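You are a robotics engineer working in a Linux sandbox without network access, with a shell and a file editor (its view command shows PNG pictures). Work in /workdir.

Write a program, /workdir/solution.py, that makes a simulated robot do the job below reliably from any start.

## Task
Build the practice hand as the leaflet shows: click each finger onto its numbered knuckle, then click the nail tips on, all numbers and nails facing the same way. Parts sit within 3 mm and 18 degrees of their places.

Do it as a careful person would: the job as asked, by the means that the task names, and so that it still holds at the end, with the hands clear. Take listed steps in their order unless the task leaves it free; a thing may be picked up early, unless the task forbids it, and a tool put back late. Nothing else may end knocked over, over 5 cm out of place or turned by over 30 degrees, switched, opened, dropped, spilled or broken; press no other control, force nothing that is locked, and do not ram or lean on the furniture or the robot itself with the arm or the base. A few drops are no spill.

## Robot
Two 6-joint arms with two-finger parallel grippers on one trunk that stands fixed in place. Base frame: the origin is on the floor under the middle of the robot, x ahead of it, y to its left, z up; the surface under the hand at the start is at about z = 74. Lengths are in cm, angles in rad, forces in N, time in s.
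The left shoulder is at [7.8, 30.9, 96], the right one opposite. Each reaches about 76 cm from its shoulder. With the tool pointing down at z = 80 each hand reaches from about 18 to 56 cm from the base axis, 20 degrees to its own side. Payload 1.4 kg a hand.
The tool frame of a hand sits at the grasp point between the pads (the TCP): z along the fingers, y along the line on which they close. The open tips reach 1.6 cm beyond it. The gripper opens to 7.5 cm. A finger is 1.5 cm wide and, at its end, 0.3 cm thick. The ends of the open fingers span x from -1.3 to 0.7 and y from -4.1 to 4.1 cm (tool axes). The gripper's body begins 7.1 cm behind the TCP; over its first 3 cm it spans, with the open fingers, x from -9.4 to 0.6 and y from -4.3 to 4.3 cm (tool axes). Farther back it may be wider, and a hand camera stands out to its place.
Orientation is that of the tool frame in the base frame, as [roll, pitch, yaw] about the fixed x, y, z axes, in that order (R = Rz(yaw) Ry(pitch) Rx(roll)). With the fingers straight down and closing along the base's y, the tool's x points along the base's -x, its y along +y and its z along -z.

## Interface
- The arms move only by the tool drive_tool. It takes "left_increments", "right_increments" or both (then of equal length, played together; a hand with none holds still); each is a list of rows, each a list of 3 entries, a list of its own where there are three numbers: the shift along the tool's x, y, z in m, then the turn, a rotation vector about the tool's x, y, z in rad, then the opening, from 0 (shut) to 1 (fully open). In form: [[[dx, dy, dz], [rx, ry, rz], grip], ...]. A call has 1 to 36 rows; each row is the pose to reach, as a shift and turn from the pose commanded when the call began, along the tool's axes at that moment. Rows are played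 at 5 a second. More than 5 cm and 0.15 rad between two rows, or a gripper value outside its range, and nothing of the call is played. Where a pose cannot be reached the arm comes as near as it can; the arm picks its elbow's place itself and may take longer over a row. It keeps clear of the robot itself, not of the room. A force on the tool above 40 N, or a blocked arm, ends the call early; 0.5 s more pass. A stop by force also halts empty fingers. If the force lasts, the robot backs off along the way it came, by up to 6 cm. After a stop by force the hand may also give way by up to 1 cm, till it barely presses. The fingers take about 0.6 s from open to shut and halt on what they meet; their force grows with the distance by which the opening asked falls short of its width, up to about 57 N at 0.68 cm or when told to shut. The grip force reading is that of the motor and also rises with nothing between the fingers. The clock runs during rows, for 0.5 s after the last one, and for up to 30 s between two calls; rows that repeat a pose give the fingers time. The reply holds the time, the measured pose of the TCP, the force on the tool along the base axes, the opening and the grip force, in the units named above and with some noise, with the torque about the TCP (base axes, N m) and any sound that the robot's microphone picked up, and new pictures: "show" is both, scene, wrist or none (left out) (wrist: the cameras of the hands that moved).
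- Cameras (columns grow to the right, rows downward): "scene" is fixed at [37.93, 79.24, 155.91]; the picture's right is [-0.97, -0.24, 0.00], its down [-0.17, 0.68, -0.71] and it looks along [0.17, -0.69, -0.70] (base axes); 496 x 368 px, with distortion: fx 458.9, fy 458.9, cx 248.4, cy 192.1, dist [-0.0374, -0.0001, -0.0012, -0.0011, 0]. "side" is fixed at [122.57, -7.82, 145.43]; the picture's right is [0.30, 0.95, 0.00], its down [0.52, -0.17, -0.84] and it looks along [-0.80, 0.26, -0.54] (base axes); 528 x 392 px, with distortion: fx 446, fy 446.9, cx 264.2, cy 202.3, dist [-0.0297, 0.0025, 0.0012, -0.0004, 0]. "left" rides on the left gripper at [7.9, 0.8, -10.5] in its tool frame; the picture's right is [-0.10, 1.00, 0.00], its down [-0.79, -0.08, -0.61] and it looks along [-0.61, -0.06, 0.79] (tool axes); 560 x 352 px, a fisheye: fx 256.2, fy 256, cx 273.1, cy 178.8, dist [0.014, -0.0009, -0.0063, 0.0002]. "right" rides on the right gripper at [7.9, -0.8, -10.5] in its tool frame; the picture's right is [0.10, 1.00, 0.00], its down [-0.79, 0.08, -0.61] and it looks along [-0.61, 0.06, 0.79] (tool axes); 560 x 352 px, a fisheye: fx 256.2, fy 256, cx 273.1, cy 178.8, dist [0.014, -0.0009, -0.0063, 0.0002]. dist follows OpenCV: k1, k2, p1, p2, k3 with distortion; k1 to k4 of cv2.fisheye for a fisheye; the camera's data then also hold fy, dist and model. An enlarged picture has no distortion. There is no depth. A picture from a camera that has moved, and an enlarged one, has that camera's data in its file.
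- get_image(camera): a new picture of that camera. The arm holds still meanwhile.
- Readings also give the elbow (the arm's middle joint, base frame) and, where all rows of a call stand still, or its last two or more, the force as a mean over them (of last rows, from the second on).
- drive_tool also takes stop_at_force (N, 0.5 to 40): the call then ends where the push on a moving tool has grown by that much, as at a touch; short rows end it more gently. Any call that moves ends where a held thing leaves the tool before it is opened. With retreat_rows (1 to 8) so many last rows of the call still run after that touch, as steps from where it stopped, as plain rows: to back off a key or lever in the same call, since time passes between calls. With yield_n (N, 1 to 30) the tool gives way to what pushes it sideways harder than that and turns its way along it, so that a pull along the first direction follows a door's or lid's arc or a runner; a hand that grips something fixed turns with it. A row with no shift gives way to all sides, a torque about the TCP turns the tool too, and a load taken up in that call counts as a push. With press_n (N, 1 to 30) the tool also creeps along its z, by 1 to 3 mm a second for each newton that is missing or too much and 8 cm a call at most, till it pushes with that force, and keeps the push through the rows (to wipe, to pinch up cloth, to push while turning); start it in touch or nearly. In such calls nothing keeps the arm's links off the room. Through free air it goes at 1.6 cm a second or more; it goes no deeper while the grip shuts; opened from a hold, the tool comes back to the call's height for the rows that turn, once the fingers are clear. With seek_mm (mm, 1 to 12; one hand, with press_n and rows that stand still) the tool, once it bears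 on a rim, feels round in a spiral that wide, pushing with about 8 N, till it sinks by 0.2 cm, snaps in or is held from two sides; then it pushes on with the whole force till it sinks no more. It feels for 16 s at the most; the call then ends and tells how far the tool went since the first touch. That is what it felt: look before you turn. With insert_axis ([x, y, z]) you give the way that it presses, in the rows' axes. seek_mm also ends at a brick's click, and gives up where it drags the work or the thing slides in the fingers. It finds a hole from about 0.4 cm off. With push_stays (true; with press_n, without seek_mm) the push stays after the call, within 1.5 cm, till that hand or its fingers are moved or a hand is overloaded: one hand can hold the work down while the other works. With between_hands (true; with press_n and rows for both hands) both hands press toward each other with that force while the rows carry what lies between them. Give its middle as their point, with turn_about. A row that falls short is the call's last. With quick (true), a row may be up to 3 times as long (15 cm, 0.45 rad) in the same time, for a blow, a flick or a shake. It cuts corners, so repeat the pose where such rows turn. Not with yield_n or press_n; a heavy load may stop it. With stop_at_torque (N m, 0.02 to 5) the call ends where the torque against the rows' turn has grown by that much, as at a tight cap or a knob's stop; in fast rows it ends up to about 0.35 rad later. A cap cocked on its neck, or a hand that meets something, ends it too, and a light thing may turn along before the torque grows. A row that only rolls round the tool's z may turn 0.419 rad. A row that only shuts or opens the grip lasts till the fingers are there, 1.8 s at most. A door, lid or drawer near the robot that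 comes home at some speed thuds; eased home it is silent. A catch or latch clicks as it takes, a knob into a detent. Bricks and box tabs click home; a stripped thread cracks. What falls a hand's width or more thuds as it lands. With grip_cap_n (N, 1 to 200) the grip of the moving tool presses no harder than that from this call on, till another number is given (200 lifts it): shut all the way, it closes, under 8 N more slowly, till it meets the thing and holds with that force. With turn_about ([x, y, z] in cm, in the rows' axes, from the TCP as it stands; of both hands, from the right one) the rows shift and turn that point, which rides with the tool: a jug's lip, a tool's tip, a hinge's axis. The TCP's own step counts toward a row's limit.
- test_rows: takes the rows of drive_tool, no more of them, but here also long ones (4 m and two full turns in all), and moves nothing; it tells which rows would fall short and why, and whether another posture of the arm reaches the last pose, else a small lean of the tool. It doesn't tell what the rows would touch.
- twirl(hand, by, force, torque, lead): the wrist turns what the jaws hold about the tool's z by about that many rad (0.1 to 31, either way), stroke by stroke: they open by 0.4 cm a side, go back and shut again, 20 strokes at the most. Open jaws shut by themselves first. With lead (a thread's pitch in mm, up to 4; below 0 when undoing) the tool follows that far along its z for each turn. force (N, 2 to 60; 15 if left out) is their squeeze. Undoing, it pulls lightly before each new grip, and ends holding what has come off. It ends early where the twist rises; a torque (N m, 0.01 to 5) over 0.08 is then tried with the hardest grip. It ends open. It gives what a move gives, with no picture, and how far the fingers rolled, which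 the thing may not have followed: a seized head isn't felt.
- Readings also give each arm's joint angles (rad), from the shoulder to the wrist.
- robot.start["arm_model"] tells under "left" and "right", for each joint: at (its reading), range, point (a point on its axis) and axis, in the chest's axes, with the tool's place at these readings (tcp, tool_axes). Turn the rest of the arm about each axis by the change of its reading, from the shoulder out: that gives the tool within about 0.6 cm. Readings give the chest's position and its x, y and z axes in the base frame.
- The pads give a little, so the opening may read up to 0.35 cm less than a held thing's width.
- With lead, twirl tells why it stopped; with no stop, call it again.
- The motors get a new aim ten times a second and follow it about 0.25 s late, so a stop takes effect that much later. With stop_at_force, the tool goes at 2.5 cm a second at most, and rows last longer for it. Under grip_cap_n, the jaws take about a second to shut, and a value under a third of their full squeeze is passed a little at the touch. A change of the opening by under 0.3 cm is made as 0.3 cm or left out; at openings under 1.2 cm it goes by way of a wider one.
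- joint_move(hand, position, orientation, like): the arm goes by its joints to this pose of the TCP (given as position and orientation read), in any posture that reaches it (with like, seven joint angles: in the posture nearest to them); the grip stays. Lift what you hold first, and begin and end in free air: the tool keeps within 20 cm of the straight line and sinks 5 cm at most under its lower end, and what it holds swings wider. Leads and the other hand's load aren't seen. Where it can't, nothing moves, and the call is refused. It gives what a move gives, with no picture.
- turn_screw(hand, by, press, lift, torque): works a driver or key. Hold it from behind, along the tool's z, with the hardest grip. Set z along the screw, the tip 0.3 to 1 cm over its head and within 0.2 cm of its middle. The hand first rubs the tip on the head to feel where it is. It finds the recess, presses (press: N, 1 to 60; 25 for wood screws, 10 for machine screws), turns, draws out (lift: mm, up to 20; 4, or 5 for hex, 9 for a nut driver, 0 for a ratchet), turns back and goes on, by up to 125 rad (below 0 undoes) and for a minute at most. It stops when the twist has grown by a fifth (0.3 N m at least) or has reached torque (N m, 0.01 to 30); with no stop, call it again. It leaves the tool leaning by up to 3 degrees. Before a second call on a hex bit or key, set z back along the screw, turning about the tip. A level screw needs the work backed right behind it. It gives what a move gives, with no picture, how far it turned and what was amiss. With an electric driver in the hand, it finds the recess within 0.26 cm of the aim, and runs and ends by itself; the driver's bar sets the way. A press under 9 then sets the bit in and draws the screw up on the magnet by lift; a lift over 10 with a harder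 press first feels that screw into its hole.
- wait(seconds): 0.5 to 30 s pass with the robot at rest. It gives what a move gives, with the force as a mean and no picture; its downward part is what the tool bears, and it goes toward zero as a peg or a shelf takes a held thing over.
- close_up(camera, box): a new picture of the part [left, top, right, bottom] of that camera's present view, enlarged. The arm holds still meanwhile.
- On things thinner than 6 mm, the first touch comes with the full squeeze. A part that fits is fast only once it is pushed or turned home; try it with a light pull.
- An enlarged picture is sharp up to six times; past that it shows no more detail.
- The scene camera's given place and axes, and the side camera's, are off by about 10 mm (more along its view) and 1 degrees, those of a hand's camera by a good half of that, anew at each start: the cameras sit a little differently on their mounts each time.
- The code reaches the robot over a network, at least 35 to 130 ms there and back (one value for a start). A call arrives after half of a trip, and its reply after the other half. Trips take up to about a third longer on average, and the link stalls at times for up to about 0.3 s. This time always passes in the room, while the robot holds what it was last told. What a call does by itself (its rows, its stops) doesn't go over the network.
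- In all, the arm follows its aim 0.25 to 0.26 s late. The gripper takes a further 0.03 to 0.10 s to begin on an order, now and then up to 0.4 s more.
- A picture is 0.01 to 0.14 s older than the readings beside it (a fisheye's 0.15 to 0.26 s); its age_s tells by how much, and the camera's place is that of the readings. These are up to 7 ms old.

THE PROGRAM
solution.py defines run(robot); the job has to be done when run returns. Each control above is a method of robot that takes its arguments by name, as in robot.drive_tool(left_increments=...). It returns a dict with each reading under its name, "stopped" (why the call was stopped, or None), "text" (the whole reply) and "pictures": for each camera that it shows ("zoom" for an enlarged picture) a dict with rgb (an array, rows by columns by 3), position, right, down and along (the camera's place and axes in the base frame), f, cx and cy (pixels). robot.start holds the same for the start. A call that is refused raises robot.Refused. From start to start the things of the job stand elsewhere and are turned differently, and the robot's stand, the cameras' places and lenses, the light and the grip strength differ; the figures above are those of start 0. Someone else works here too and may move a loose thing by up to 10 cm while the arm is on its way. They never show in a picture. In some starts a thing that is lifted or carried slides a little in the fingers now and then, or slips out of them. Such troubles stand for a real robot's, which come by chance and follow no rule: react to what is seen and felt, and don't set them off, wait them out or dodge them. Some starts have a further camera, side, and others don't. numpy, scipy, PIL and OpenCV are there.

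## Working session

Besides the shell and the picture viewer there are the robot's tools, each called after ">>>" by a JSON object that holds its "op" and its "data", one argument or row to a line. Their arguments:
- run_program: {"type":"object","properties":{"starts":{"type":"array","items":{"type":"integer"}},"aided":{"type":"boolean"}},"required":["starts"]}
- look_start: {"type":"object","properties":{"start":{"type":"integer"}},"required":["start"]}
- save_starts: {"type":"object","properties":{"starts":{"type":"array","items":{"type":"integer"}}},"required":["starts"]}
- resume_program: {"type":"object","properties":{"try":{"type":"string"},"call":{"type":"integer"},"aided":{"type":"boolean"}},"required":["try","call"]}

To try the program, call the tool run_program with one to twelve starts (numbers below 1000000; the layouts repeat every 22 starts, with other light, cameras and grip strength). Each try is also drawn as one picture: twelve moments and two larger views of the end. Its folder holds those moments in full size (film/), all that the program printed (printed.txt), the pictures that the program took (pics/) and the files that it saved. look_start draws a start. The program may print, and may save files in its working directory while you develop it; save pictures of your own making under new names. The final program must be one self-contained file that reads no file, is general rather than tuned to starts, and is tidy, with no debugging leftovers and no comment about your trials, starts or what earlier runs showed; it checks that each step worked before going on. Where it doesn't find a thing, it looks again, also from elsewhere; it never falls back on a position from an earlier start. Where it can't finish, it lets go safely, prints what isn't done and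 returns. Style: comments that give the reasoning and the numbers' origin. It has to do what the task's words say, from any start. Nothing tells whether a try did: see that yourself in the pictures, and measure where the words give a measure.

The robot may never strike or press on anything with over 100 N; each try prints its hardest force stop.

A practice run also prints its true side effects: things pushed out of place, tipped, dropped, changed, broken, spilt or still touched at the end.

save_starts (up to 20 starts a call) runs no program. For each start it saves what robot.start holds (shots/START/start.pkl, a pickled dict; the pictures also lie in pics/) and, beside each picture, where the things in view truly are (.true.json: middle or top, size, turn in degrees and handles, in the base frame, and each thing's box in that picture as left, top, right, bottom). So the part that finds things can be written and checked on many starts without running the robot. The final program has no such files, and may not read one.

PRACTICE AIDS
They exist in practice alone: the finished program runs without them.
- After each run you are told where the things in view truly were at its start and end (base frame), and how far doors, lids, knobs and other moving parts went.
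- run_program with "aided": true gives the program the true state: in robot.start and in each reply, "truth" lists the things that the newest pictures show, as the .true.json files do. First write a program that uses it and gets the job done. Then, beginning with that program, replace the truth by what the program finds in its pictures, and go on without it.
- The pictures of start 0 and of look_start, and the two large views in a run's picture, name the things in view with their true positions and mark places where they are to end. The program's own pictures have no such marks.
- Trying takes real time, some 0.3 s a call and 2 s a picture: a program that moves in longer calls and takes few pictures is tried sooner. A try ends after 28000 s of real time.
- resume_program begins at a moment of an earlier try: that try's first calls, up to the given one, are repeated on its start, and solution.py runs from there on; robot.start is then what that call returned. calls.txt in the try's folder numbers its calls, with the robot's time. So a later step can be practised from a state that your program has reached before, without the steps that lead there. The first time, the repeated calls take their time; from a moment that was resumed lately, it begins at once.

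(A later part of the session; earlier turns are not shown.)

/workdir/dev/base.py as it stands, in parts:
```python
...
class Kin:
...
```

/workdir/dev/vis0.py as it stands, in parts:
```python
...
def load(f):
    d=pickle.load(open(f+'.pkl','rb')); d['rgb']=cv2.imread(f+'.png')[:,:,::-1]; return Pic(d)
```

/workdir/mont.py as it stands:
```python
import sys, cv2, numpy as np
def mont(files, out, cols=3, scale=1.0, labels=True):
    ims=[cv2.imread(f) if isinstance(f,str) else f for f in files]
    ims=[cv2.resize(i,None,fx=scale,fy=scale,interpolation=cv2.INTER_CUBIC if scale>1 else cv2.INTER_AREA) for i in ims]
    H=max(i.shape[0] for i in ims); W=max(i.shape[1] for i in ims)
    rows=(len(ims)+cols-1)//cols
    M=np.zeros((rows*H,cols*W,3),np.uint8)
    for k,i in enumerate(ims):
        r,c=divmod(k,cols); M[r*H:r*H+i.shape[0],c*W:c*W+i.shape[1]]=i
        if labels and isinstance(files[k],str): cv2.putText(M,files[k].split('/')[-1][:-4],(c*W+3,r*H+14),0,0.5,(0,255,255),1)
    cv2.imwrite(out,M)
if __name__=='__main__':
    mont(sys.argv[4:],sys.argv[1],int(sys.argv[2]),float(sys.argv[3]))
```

View /workdir/pics/a.png

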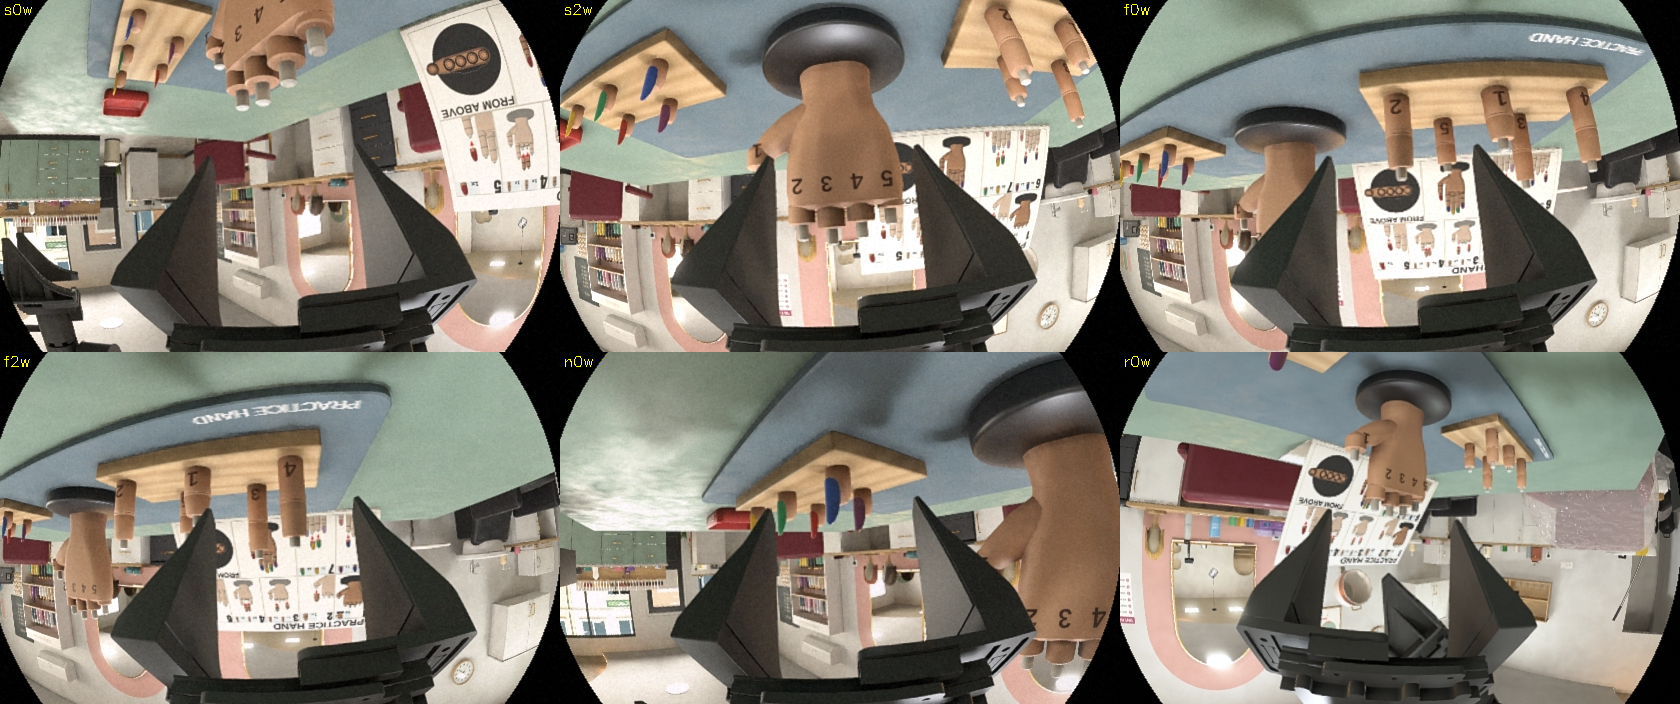

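```bash
cd /workdir && cat > /tmp/a.py <<'E'
import sys; sys.path.insert(0,'/workdir/dev')
from base import *
L=pickle.load(open('/workdir/runs/006_start3/jl.pkl','rb'))
s=pickle.load(open('/workdir/shots/3/start.pkl','rb')); K=Kin(s['arm_model']['left'])
print(K.P,K.A,K.tcp,K.q0,K.rng)
q0=L[0][1].copy(); q0[0]-=.003
for j,qc,qm,qj,F,t in L:
    if j in(0,1,2,3): print(j,((qc-q0)*1000).round(),((qm-q0)*1000).round(1),((qj-q0)*1000).round(),F,round(t,1))
E
python3 /tmp/a.py; head -30 runs/006_start3/calls.txt; python3 -c "
import pickle
s=pickle.load(open('/workdir/shots/3/start.pkl','rb')); print(s.keys()); print(s['text'])"
```

```text
[[  6.    30.    91.91]
 [  7.66  31.11  96.  ]
 [  9.77  32.52 122.28]
 [ 30.65  46.47 124.64]
 [ 33.99  48.71 117.28]
 [ 30.71  46.58 113.71]] [[ 0.     0.    -1.   ]
 [-0.556  0.831  0.   ]
 [-0.556  0.831  0.   ]
 [-0.556  0.831  0.   ]
 [ 0.831  0.556  0.01 ]
 [-0.    -0.017  1.   ]] [ 26.31  46.78 100.61] [-0.589  0.096  1.621  1.414  1.585 -0.586] [[-2.583  3.019]
 [-1.536  2.059]
 [ 0.035  3.054]
 [-1.536  1.536]
 [ 0.035  3.107]
 [-2.059  2.059]]
0 [3. 0. 0. 0. 0. 0.] [ 1.7  1.2 -4.8  3.   1.2  1.4] [ 1.  2. -3.  3.  2.  1.] [-5.9, 0.8, -1.7] 6.3
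0 [6. 0. 0. 0. 0. 0.] [ 5.1  1.7 -5.   2.2  2.1  2.5] [ 5.  2. -3.  3.  2.  3.] [-4.6, 1.5, -0.8] 7.0
0 [9. 0. 0. 0. 0. 0.] [ 9.2  1.4 -5.   2.2  2.9  3.4] [10.  2. -5.  3.  4.  3.] [-2.4, 1.6, -0.1] 7.8
0 [12.  0.  0.  0.  0.  0.] [11.8  2.1 -6.4  3.4  1.9  2.2] [12.  2. -5.  3.  4.  3.] [-3.0, 0.2, -0.4] 8.5
0 [15.  0.  0.  0.  0.  0.] [16.3  0.9 -5.   2.8  2.9  3.4] [17.  2. -5.  3.  4.  4.] [-3.4, 1.7, -1.3] 9.3
0 [18.  0.  0.  0.  0.  0.] [19.3  2.1 -6.2  2.4  3.6  4.2] [19.  2. -5.  3.  4.  4.] [-2.0, 1.3, -1.2] 10.0
0 [15.  0.  0.  0.  0.  0.] [18.3  2.2 -6.4  2.8  2.9  3.4] [19.  2. -5.  3.  4.  3.] [-2.9, -0.1, -1.1] 10.8
0 [12.  0.  0.  0.  0.  0.] [17.1  2.2 -7.1  3.3  3.5  4. ] [17.  2. -5.  3.  5.  4.] [-2.7, 0.2, -0.4] 11.5
0 [9. 0. 0. 0. 0. 0.] [15.5  1.9 -6.3  3.   3.1  3.6] [15.  2. -5.  3.  5.  4.] [-3.9, 0.6, -1.2] 12.2
0 [6. 0. 0. 0. 0. 0.] [13.8  1.9 -6.6  2.3  5.2  4.2] [13.  2. -5.  3.  5.  4.] [-2.8, -0.1, -0.6] 13.0
0 [3. 0. 0. 0. 0. 0.] [ 13.2   2.6 -10.8   8.3   5.    4.1] [13.  2. -9.  7.  5.  4.] [-4.1, -0.2, -1.2] 13.7
0 [0. 0. 0. 0. 0. 0.] [10.7  1.4 -6.8  3.6  3.9  4.5] [12.  2. -9.  7.  5.  4.] [-2.9, 0.0, -1.1] 14.5
0 [-3.  0.  0.  0.  0.  0.] [ 8.1  1.5 -7.9  4.6  3.7  3.4] [ 8.  2. -9.  7.  5.  4.] [-2.5, -1.3, 0.2] 15.2
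0 [-6.  0.  0.  0.  0.  0.] [ 6.6  0.9 -6.8  2.9  6.3  5.6] [ 6.  2. -9.  7.  5.  4.] [-3.1, -0.5, -1.6] 16.0
0 [-9.  0.  0.  0.  0.  0.] [ 4.5  1.3 -7.6  5.   7.8  5.5] [ 5.  2. -9.  7.  7.  6.] [-2.4, 0.0, -0.6] 16.7
0 [-12.   0.   0.   0.   0.   0.] [ 1.5  1.8 -8.6  5.2  8.5  6.3] [ 1.  2. -9.  7.  7.  4.] [-2.9, -0.2, -0.3] 17.5
0 [-15.   0.   0.   0.   0.   0.] [-2.7  1.5 -9.1  6.4  7.6  5.3] [-4.  2. -9.  7.  7.  4.] [-1.3, -0.1, -0.2] 18.2
0 [-18.   0.   0.   0.   0.   0.] [-8.1  2.2 -9.6  6.   8.   5.8] [-9.  2. -9.  7.  7.  4.] [-3.7, 0.0, -1.3] 18.9
0 [-15.   0.   0.   0.   0.   0.] [ -7.3   2.5 -10.5   7.    7.3   4.9] [-8.  2. -9.  7.  7.  4.] [-2.2, 0.4, -1.1] 19.7
0 [-12.   0.   0.   0.   0.   0.] [ -3.1   2.4 -10.8   7.3   7.3   5. ] [-4.  2. -9.  7.  9.  6.] [-0.8, 0.8, 0.0] 20.4
0 [-9.  0.  0.  0.  0.  0.] [ -3.6   2.4 -10.4   7.1   7.    4.6] [-4.  2. -9.  7.  7.  4.] [-1.0, 0.0, 0.0] 21.2
0 [-6.  0.  0.  0.  0.  0.] [ -2.1   2.3 -10.6   6.9   8.    5.8] [-2.  2. -9.  7.  7.  6.] [-1.6, 1.2, -0.2] 21.9
0 [-3.  0.  0.  0.  0.  0.] [ -1.4   2.4 -11.1   7.1   8.5   6.4] [-2.  2. -9.  7.  7.  6.] [-3.7, 0.8, -0.7] 22.7
0 [0. 0. 0. 0. 0. 0.] [ 0.5  2.3 -9.3  5.8  7.7  5.5] [ -1.   4. -10.   8.   7.   4.] [-3.8, 2.1, -0.9] 23.4
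1 [0. 4. 0. 0. 0. 0.] [ 0.4  2.6 -9.8  6.   7.7  5.4] [ -1.   4. -10.   8.   7.   4.] [-3.1, 0.9, -1.3] 24.2
1 [0. 8. 0. 0. 0. 0.] [  0.6   3.3 -10.5   6.9   8.2   5.2] [ -1.   4. -10.   8.   7.   4.] [-0.2, 0.6, 1.8] 24.9
1 [ 0. 12.  0.  0.  0.  0.] [  3.1   7.8 -11.1   8.9  10.9   5.8] [  3.   9. -10.   8.  11.   6.] [-1.4, 0.6, -0.2] 25.7
1 [ 0. 16.  0.  0.  0.  0.] [  2.5   8.9 -10.8   8.3   9.2   5.8] [  3.   9. -10.   8.   9.   6.] [-1.1, 0.8, 1.2] 26.4
1 [ 0. 20.  0.  0.  0.  0.] [  2.1  13.1 -12.    9.5   7.8   5.2] [  1.  12. -10.   8.   9.   6.] [-0.1, 1.4, 0.8] 27.1
1 [ 0. 24.  0.  0.  0.  0.] [  1.6  13.5 -11.8   9.    7.4   4.7] [ 1. 12. -9.  7.  9.  6.] [-0.2, 0.2, 1.2] 27.9
1 [ 0. 20.  0.  0.  0.  0.] [  1.9  13.  -10.9   7.9   9.    6.7] [ 1. 14. -9.  7.  9.  6.] [-1.1, 0.7, 1.0] 28.6
1 [ 0. 16.  0.  0.  0.  0.] [ 2.1 12.9 -8.3  5.4  9.1  6.7] [  1.  14. -10.   8.   9.   6.] [-2.3, 0.4, -0.1] 29.4
1 [ 0. 12.  0.  0.  0.  0.] [ 2.8 12.6 -8.2  5.1 10.1  6.1] [  3.  14. -10.   8.  11.   6.] [-0.9, 0.5, 0.1] 30.1
1 [0. 8. 0. 0. 0. 0.] [  3.2  13.1 -10.1   6.4  10.4   6.4] [  3.  14. -10.   7.  11.   6.] [-1.0, 0.9, -0.7] 30.9
1 [0. 4. 0. 0. 0. 0.] [  2.5  14.1 -12.5   8.6   8.5   4.2] [  3.  12. -10.   7.  11.   6.] [-0.8, 1.3, -1.5] 31.6
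1 [0. 0. 0. 0. 0. 0.] [  2.3  12.9 -10.8   6.3   7.6   4.9] [  3.  12. -10.   7.  11.   6.] [3.7, 0.3, 0.6] 32.6
1 [ 0. -4.  0.  0.  0.  0.] [ 3.1 11.6 -9.3  4.9 10.   5.8] [  3.  12. -10.   8.  11.   6.] [2.3, -0.7, -2.5] 33.4
1 [ 0. -8.  0.  0.  0.  0.] [  4.4  12.1 -10.4   5.7   9.5   5.3] [  5.  12. -10.   8.  11.   6.] [1.6, 1.5, -1.3] 34.2
1 [  0. -12.   0.   0.   0.   0.] [  4.5  10.5 -11.    6.8   9.2   5.8] [  5.  11. -10.   7.  11.   6.] [4.3, -1.3, -1.6] 34.9
1 [  0. -16.   0.   0.   0.   0.] [  4.1  10.4 -10.8   6.9   8.9   5.4] [  5.  11. -10.   8.  11.   6.] [0.2, 0.6, -1.9] 35.6
1 [  0. -20.   0.   0.   0.   0.] [  4.3   6.9 -12.7  11.5  10.8   6.7] [  5.   7. -10.  10.  11.   6.] [5.5, -0.2, -0.2] 36.5
1 [  0. -24.   0.   0.   0.   0.] [  4.5   2.3 -11.    9.8  10.3   5.9] [  5.   4. -12.  10.  11.   6.] [1.2, 0.1, -0.7] 37.2
1 [  0. -20.   0.   0.   0.   0.] [  5.3   2.2 -10.5   9.1  10.8   6.5] [  5.   4. -10.  10.  11.   6.] [1.6, -0.1, -0.4] 38.0
1 [  0. -16.   0.   0.   0.   0.] [  5.4   3.5 -10.5  10.1  11.3   7.1] [  5.   4. -12.  12.  11.   6.] [-1.8, 0.8, -1.4] 38.7
1 [  0. -12.   0.   0.   0.   0.] [  4.8   3.7 -11.8  12.    9.5   5. ] [  5.   4. -10.  12.  11.   6.] [0.7, 0.0, -0.8] 39.5
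1 [ 0. -8.  0.  0.  0.  0.] [  4.4   3.4 -10.9   8.6  10.2   5.8] [  3.   4. -10.   8.  11.   6.] [1.4, 0.5, 0.9] 40.2
1 [ 0. -4.  0.  0.  0.  0.] [ 5.1  3.5 -9.5  7.8  8.9  6. ] [  5.   4. -10.  10.  11.   6.] [1.3, 0.4, 0.5] 41.0
1 [0. 0. 0. 0. 0. 0.] [ 4.8  3.9 -9.3  7.3  8.7  5.8] [  5.   5. -10.  10.  11.   6.] [0.9, 1.4, 0.5] 41.7
2 [0. 0. 4. 0. 0. 0.] [  4.9   5.  -11.5  10.4   9.6   5.1] [  5.   5. -10.  10.  11.   6.] [-1.3, 0.0, 0.9] 42.5
2 [0. 0. 8. 0. 0. 0.] [ 5.   4.4 -9.9  9.3  9.6  5.2] [  5.   5. -10.  10.  11.   6.] [1.1, 0.3, 0.5] 43.2
2 [ 0.  0. 12.  0.  0.  0.] [ 4.5  4.9 -1.1  8.7  8.9  4.7] [ 5.  5. -0.  8. 11.  6.] [-0.2, 0.3, -0.7] 43.9
2 [ 0.  0. 16.  0.  0.  0.] [ 4.9  4.2 -0.2  8.3  9.1  5. ] [ 5.  5. -0.  8. 11.  6.] [0.9, 0.3, 0.3] 44.7
2 [ 0.  0. 20.  0.  0.  0.] [ 2.3  4.7  1.   8.2 10.8  5.4] [ 1.  5.  2.  8. 11.  4.] [2.3, -1.2, 1.9] 45.4
2 [ 0.  0. 24.  0.  0.  0.] [ 5.4  4.3  2.5 10.9 10.4  6. ] [ 5.  5.  2. 12. 11.  6.] [-1.6, 0.6, 0.2] 46.2
2 [ 0.  0. 20.  0.  0.  0.] [ 4.1  4.5  1.7 11.6 10.   6.4] [ 5.  5.  2. 12. 11.  6.] [0.0, 0.5, 0.6] 46.9
2 [ 0.  0. 16.  0.  0.  0.] [ 4.7  5.1  0.1 13.2  9.   5.2] [ 5.  5.  2. 12. 11.  6.] [0.1, 0.8, 0.6] 47.7
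2 [ 0.  0. 12.  0.  0.  0.] [ 4.1  5.4 -0.  13.1  8.7  4.8] [ 5.  5.  2. 12. 11.  6.] [-1.4, -0.6, 0.3] 48.4
2 [0. 0. 8. 0. 0. 0.] [ 3.7  3.6 -4.  12.2 10.5  5.8] [ 3.  5. -5. 14. 11.  4.] [1.4, -0.2, 0.9] 49.4
2 [0. 0. 4. 0. 0. 0.] [ 3.2  2.5 -7.4 11.8 10.7  6.7] [  3.   5. -10.  15.  11.   4.] [0.6, -0.3, -0.7] 50.2
2 [0. 0. 0. 0. 0. 0.] [  3.7   6.  -12.9  17.4   8.    3.6] [  5.   5. -10.  15.  11.   6.] [-2.7, 0.3, -1.0] 51.0
2 [ 0.  0. -4.  0.  0.  0.] [  5.3   4.7 -11.   11.8  11.1   6. ] [  5.   5. -10.  12.  11.   6.] [-2.3, 0.6, -0.4] 51.7
2 [ 0.  0. -8.  0.  0.  0.] [  5.5   5.8 -19.7  12.5  10.7   6.3] [  5.   5. -19.  14.  11.   6.] [-3.4, 1.1, -1.3] 52.4
2 [  0.   0. -12.   0.   0.   0.] [  3.9   5.  -20.1  10.2  10.5   5.9] [  3.   5. -19.  10.  11.   6.] [-4.7, 0.8, -0.8] 53.2
2 [  0.   0. -16.   0.   0.   0.] [  4.1   4.9 -20.1   8.8   8.4   5.3] [  5.   5. -19.  10.  11.   6.] [-2.8, 1.2, -1.3] 53.9
2 [  0.   0. -20.   0.   0.   0.] [  4.4   4.8 -23.1   9.2   9.3   5.3] [  5.   5. -23.  10.  11.   6.] [-1.5, 1.0, -0.9] 54.7
2 [  0.   0. -24.   0.   0.   0.] [  6.3   4.9 -29.3  10.9  10.9   6.3] [  6.   5. -28.  10.  11.   6.] [-4.1, 2.2, -2.9] 55.4
2 [  0.   0. -20.   0.   0.   0.] [  5.3   4.1 -27.4   8.1   9.5   6.4] [  5.   5. -28.   8.  11.   6.] [0.0, 0.7, 0.2] 56.2
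2 [  0.   0. -16.   0.   0.   0.] [  4.1   4.5 -28.   10.7   9.4   4.6] [  5.   5. -28.  10.  11.   6.] [0.8, 1.4, 0.6] 56.9
2 [  0.   0. -12.   0.   0.   0.] [  5.    3.9 -25.6   8.6  10.    5.3] [  5.   5. -28.  10.  11.   6.] [-2.6, 1.2, -0.6] 57.6
2 [ 0.  0. -8.  0.  0.  0.] [  5.8   4.9 -27.2   9.   10.6   6. ] [  6.   5. -28.  10.  11.   6.] [-0.1, -0.3, 0.0] 58.4
2 [ 0.  0. -4.  0.  0.  0.] [  4.3   5.5 -21.3   9.5  10.8   5.4] [  5.   5. -19.   8.  11.   4.] [-3.4, 0.3, 0.3] 59.1
2 [0. 0. 0. 0. 0. 0.] [  6.    4.5 -18.1   6.9  12.    6.7] [  5.   5. -17.   8.  11.   6.] [2.1, -0.7, 1.1] 59.9
3 [ 0.  0.  0. 12.  0.  0.] [  2.6   4.2 -17.1   9.1   8.2   5.9] [  3.   5. -17.  10.   9.   6.] [1.6, -0.3, 1.5] 60.6
3 [ 0.  0.  0. 24.  0.  0.] [  3.2   4.5 -12.1  20.5   7.9   6.4] [  3.   5. -14.  24.   9.   6.] [-4.8, 0.6, 0.6] 61.4
3 [ 0.  0.  0. 36.  0.  0.] [  5.2   5.6 -15.   37.7  10.3   6.5] [  5.   5. -14.  40.   9.   6.] [-1.4, 0.6, -0.9] 62.1
3 [ 0.  0.  0. 48.  0.  0.] [  3.8   6.2 -16.8  42.4   7.8   5.6] [  3.   5. -14.  40.   7.   6.] [1.3, 0.5, 1.0] 62.9
3 [ 0.  0.  0. 60.  0.  0.] [  2.7   5.1 -12.8  52.5   5.2   5.4] [  3.   5. -14.  54.   7.   6.] [-0.7, -0.7, -0.1] 63.6
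3 [ 0.  0.  0. 72.  0.  0.] [  6.7   6.7 -16.8  65.4  10.1   7.2] [  6.   5. -14.  64.   9.   6.] [2.0, -0.5, 0.3] 64.4
3 [ 0.  0.  0. 60.  0.  0.] [  5.1   4.8 -14.   68.7   8.5   6.6] [  5.   5. -14.  69.   7.   6.] [0.0, 0.1, 0.1] 65.1
3 [ 0.  0.  0. 48.  0.  0.] [  4.3   5.9 -14.7  64.8   8.6   5.2] [  5.   5. -14.  64.   7.   6.] [-1.0, 0.2, 0.7] 65.8
3 [ 0.  0.  0. 36.  0.  0.] [  4.3   6.2 -14.5  63.7   9.9   6.9] [  3.   5. -14.  64.   7.   6.] [-6.5, 1.5, -1.8] 66.6
3 [ 0.  0.  0. 24.  0.  0.] [  4.8   4.4 -13.2  43.8   8.4   5.7] [  5.   5. -14.  45.   7.   6.] [0.6, 0.3, 1.7] 67.3
3 [ 0.  0.  0. 12.  0.  0.] [  4.7   5.3 -14.1  34.3   8.7   7.2] [  5.   5. -14.  36.   7.   6.] [-3.3, 1.1, -0.4] 68.1
3 [0. 0. 0. 0. 0. 0.] [  4.4   5.1 -13.3  23.6   7.7   6.2] [  5.   5. -14.  26.   9.   6.] [-2.2, -0.4, -0.4] 68.8
3 [  0.   0.   0. -12.   0.   0.] [  5.1   4.8 -14.3   7.7   8.9   6.8] [  5.   5. -14.   8.   9.   6.] [1.1, 0.3, 0.3] 69.6
3 [  0.   0.   0. -24.   0.   0.] [  4.8   4.8 -13.8  -5.4   8.    6.5] [  5.   5. -14.  -4.   9.   6.] [-0.4, 0.1, 0.9] 70.3
3 [  0.   0.   0. -36.   0.   0.] [  5.1   4.2 -11.8 -22.    9.8   7.8] [  5.   5. -14. -20.   9.   6.] [0.7, -0.7, 0.5] 71.1
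3 [  0.   0.   0. -48.   0.   0.] [  5.2   5.  -14.3 -21.6   7.2   5.8] [  5.   5. -14. -21.   9.   6.] [-2.1, 0.8, -0.3] 71.8
3 [  0.   0.   0. -60.   0.   0.] [  4.4   5.  -13.2 -45.9   7.5   6.3] [  5.   5. -14. -44.   9.   6.] [-1.1, 0.3, 0.7] 72.5
3 [  0.   0.   0. -72.   0.   0.] [  4.8   4.4 -12.5 -46.9   9.6   6.9] [  5.   5. -14. -44.   9.   6.] [-1.0, 0.3, -0.3] 73.3
3 [  0.   0.   0. -60.   0.   0.] [  6.1   5.4 -15.2 -44.7   8.4   5.6] [  6.   5. -14. -44.   9.   6.] [3.0, -0.4, 0.2] 74.0
3 [  0.   0.   0. -48.   0.   0.] [  5.7   6.2 -16.4 -42.1   8.7   5. ] [  5.   5. -14. -44.   9.   6.] [1.3, -0.8, 1.0] 74.8
3 [  0.   0.   0. -36.   0.   0.] [  6.2   6.  -14.8 -34.9   8.8   5.5] [  6.   5. -14. -34.   9.   6.] [-3.1, 0.7, -1.9] 75.6
3 [  0.   0.   0. -24.   0.   0.] [  3.8   5.9 -16.  -22.9   8.8   5. ] [  3.   5. -14. -25.   9.   4.] [1.7, -0.5, -0.1] 76.4
3 [  0.   0.   0. -12.   0.   0.] [  4.3   5.5 -14.9  -4.    8.5   7. ] [  3.   5. -14.  -4.   7.   6.] [-1.6, -0.2, 0.0] 77.1
3 [0. 0. 0. 0. 0. 0.] [  5.5   4.9 -13.4   1.7   9.4   6.4] [  5.   5. -14.   3.   9.   6.] [0.4, -0.7, -0.1] 77.9
1 3.0 s drive_tool
2 4.8 s drive_tool
3 5.5 s drive_tool
4 6.3 s drive_tool
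5 7.0 s drive_tool
6 7.8 s drive_tool
7 8.5 s drive_tool
8 9.3 s drive_tool
9 10.0 s drive_tool
10 10.8 s drive_tool
11 11.5 s drive_tool
12 12.2 s drive_tool
13 13.0 s drive_tool
14 13.7 s drive_tool
15 14.5 s drive_tool
16 15.2 s drive_tool
17 16.0 s drive_tool
18 16.7 s drive_tool
19 17.5 s drive_tool
20 18.2 s drive_tool
21 18.9 s drive_tool
22 19.7 s drive_tool
23 20.4 s drive_tool
24 21.2 s drive_tool
25 21.9 s drive_tool
26 22.7 s drive_tool
27 23.4 s drive_tool
28 24.2 s drive_tool
29 24.9 s drive_tool
30 25.7 s drive_tool
dict_keys(['stopped', 'text', 'time', 'left_position', 'left_orientation', 'left_force', 'left_ft_torque', 'left_gripper_width', 'left_grasp_force', 'left_joint angles', 'left_elbow', 'right_position', 'right_orientation', 'right_force', 'right_ft_torque', 'right_gripper_width', 'right_grasp_force', 'right_joint angles', 'right_elbow', 'chest position', 'chest axes', 'pictures', 'arm_model'])
time: 0.0
left_position: [26.31, 46.78, 100.61]
left_orientation: [3.124, 0.0, -3.138]
left_force: [0.7, -0.2, -0.5]
left_ft_torque: [0.0, -0.01, -0.04]
left_gripper_width: 7.51
left_grasp_force: 0.1
left_joint angles: [-0.59, 0.096, 0.0, 1.621, 1.414, 1.585, -0.586]
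left_elbow: [9.8, 32.51, 122.3]
right_position: [29.78, -14.98, 100.67]
right_orientation: [3.133, 0.002, -3.138]
right_force: [0.3, 0.9, 0.5]
right_ft_torque: [0.03, 0.0, -0.02]
right_gripper_width: 7.51
right_grasp_force: 0.0
right_joint angles: [0.487, 0.18, 0.0, 1.522, 1.435, 1.564, 0.483]
right_elbow: [11.99, -26.8, 122.02]
chest position: [0.01, -0.02, 96.0]
chest axes: [[1.0, 0.0, 0.0], [0.0, 1.0, 0.0], [0.0, 0.0, 1.0]]
```

```bash
cd /workdir && python3 mont.py pics/a.png 3 1 runs/004_start3/d0.png runs/004_start3/d1.png runs/004_start3/d4.png runs/004_start3/d5.png runs/006_start3/r0z0.png runs/006_start3/r1z0.png runs/006_start3/r2z0.png runs/006_start3/sc.png runs/006_start3/si.png
```

```text
(no output)
```

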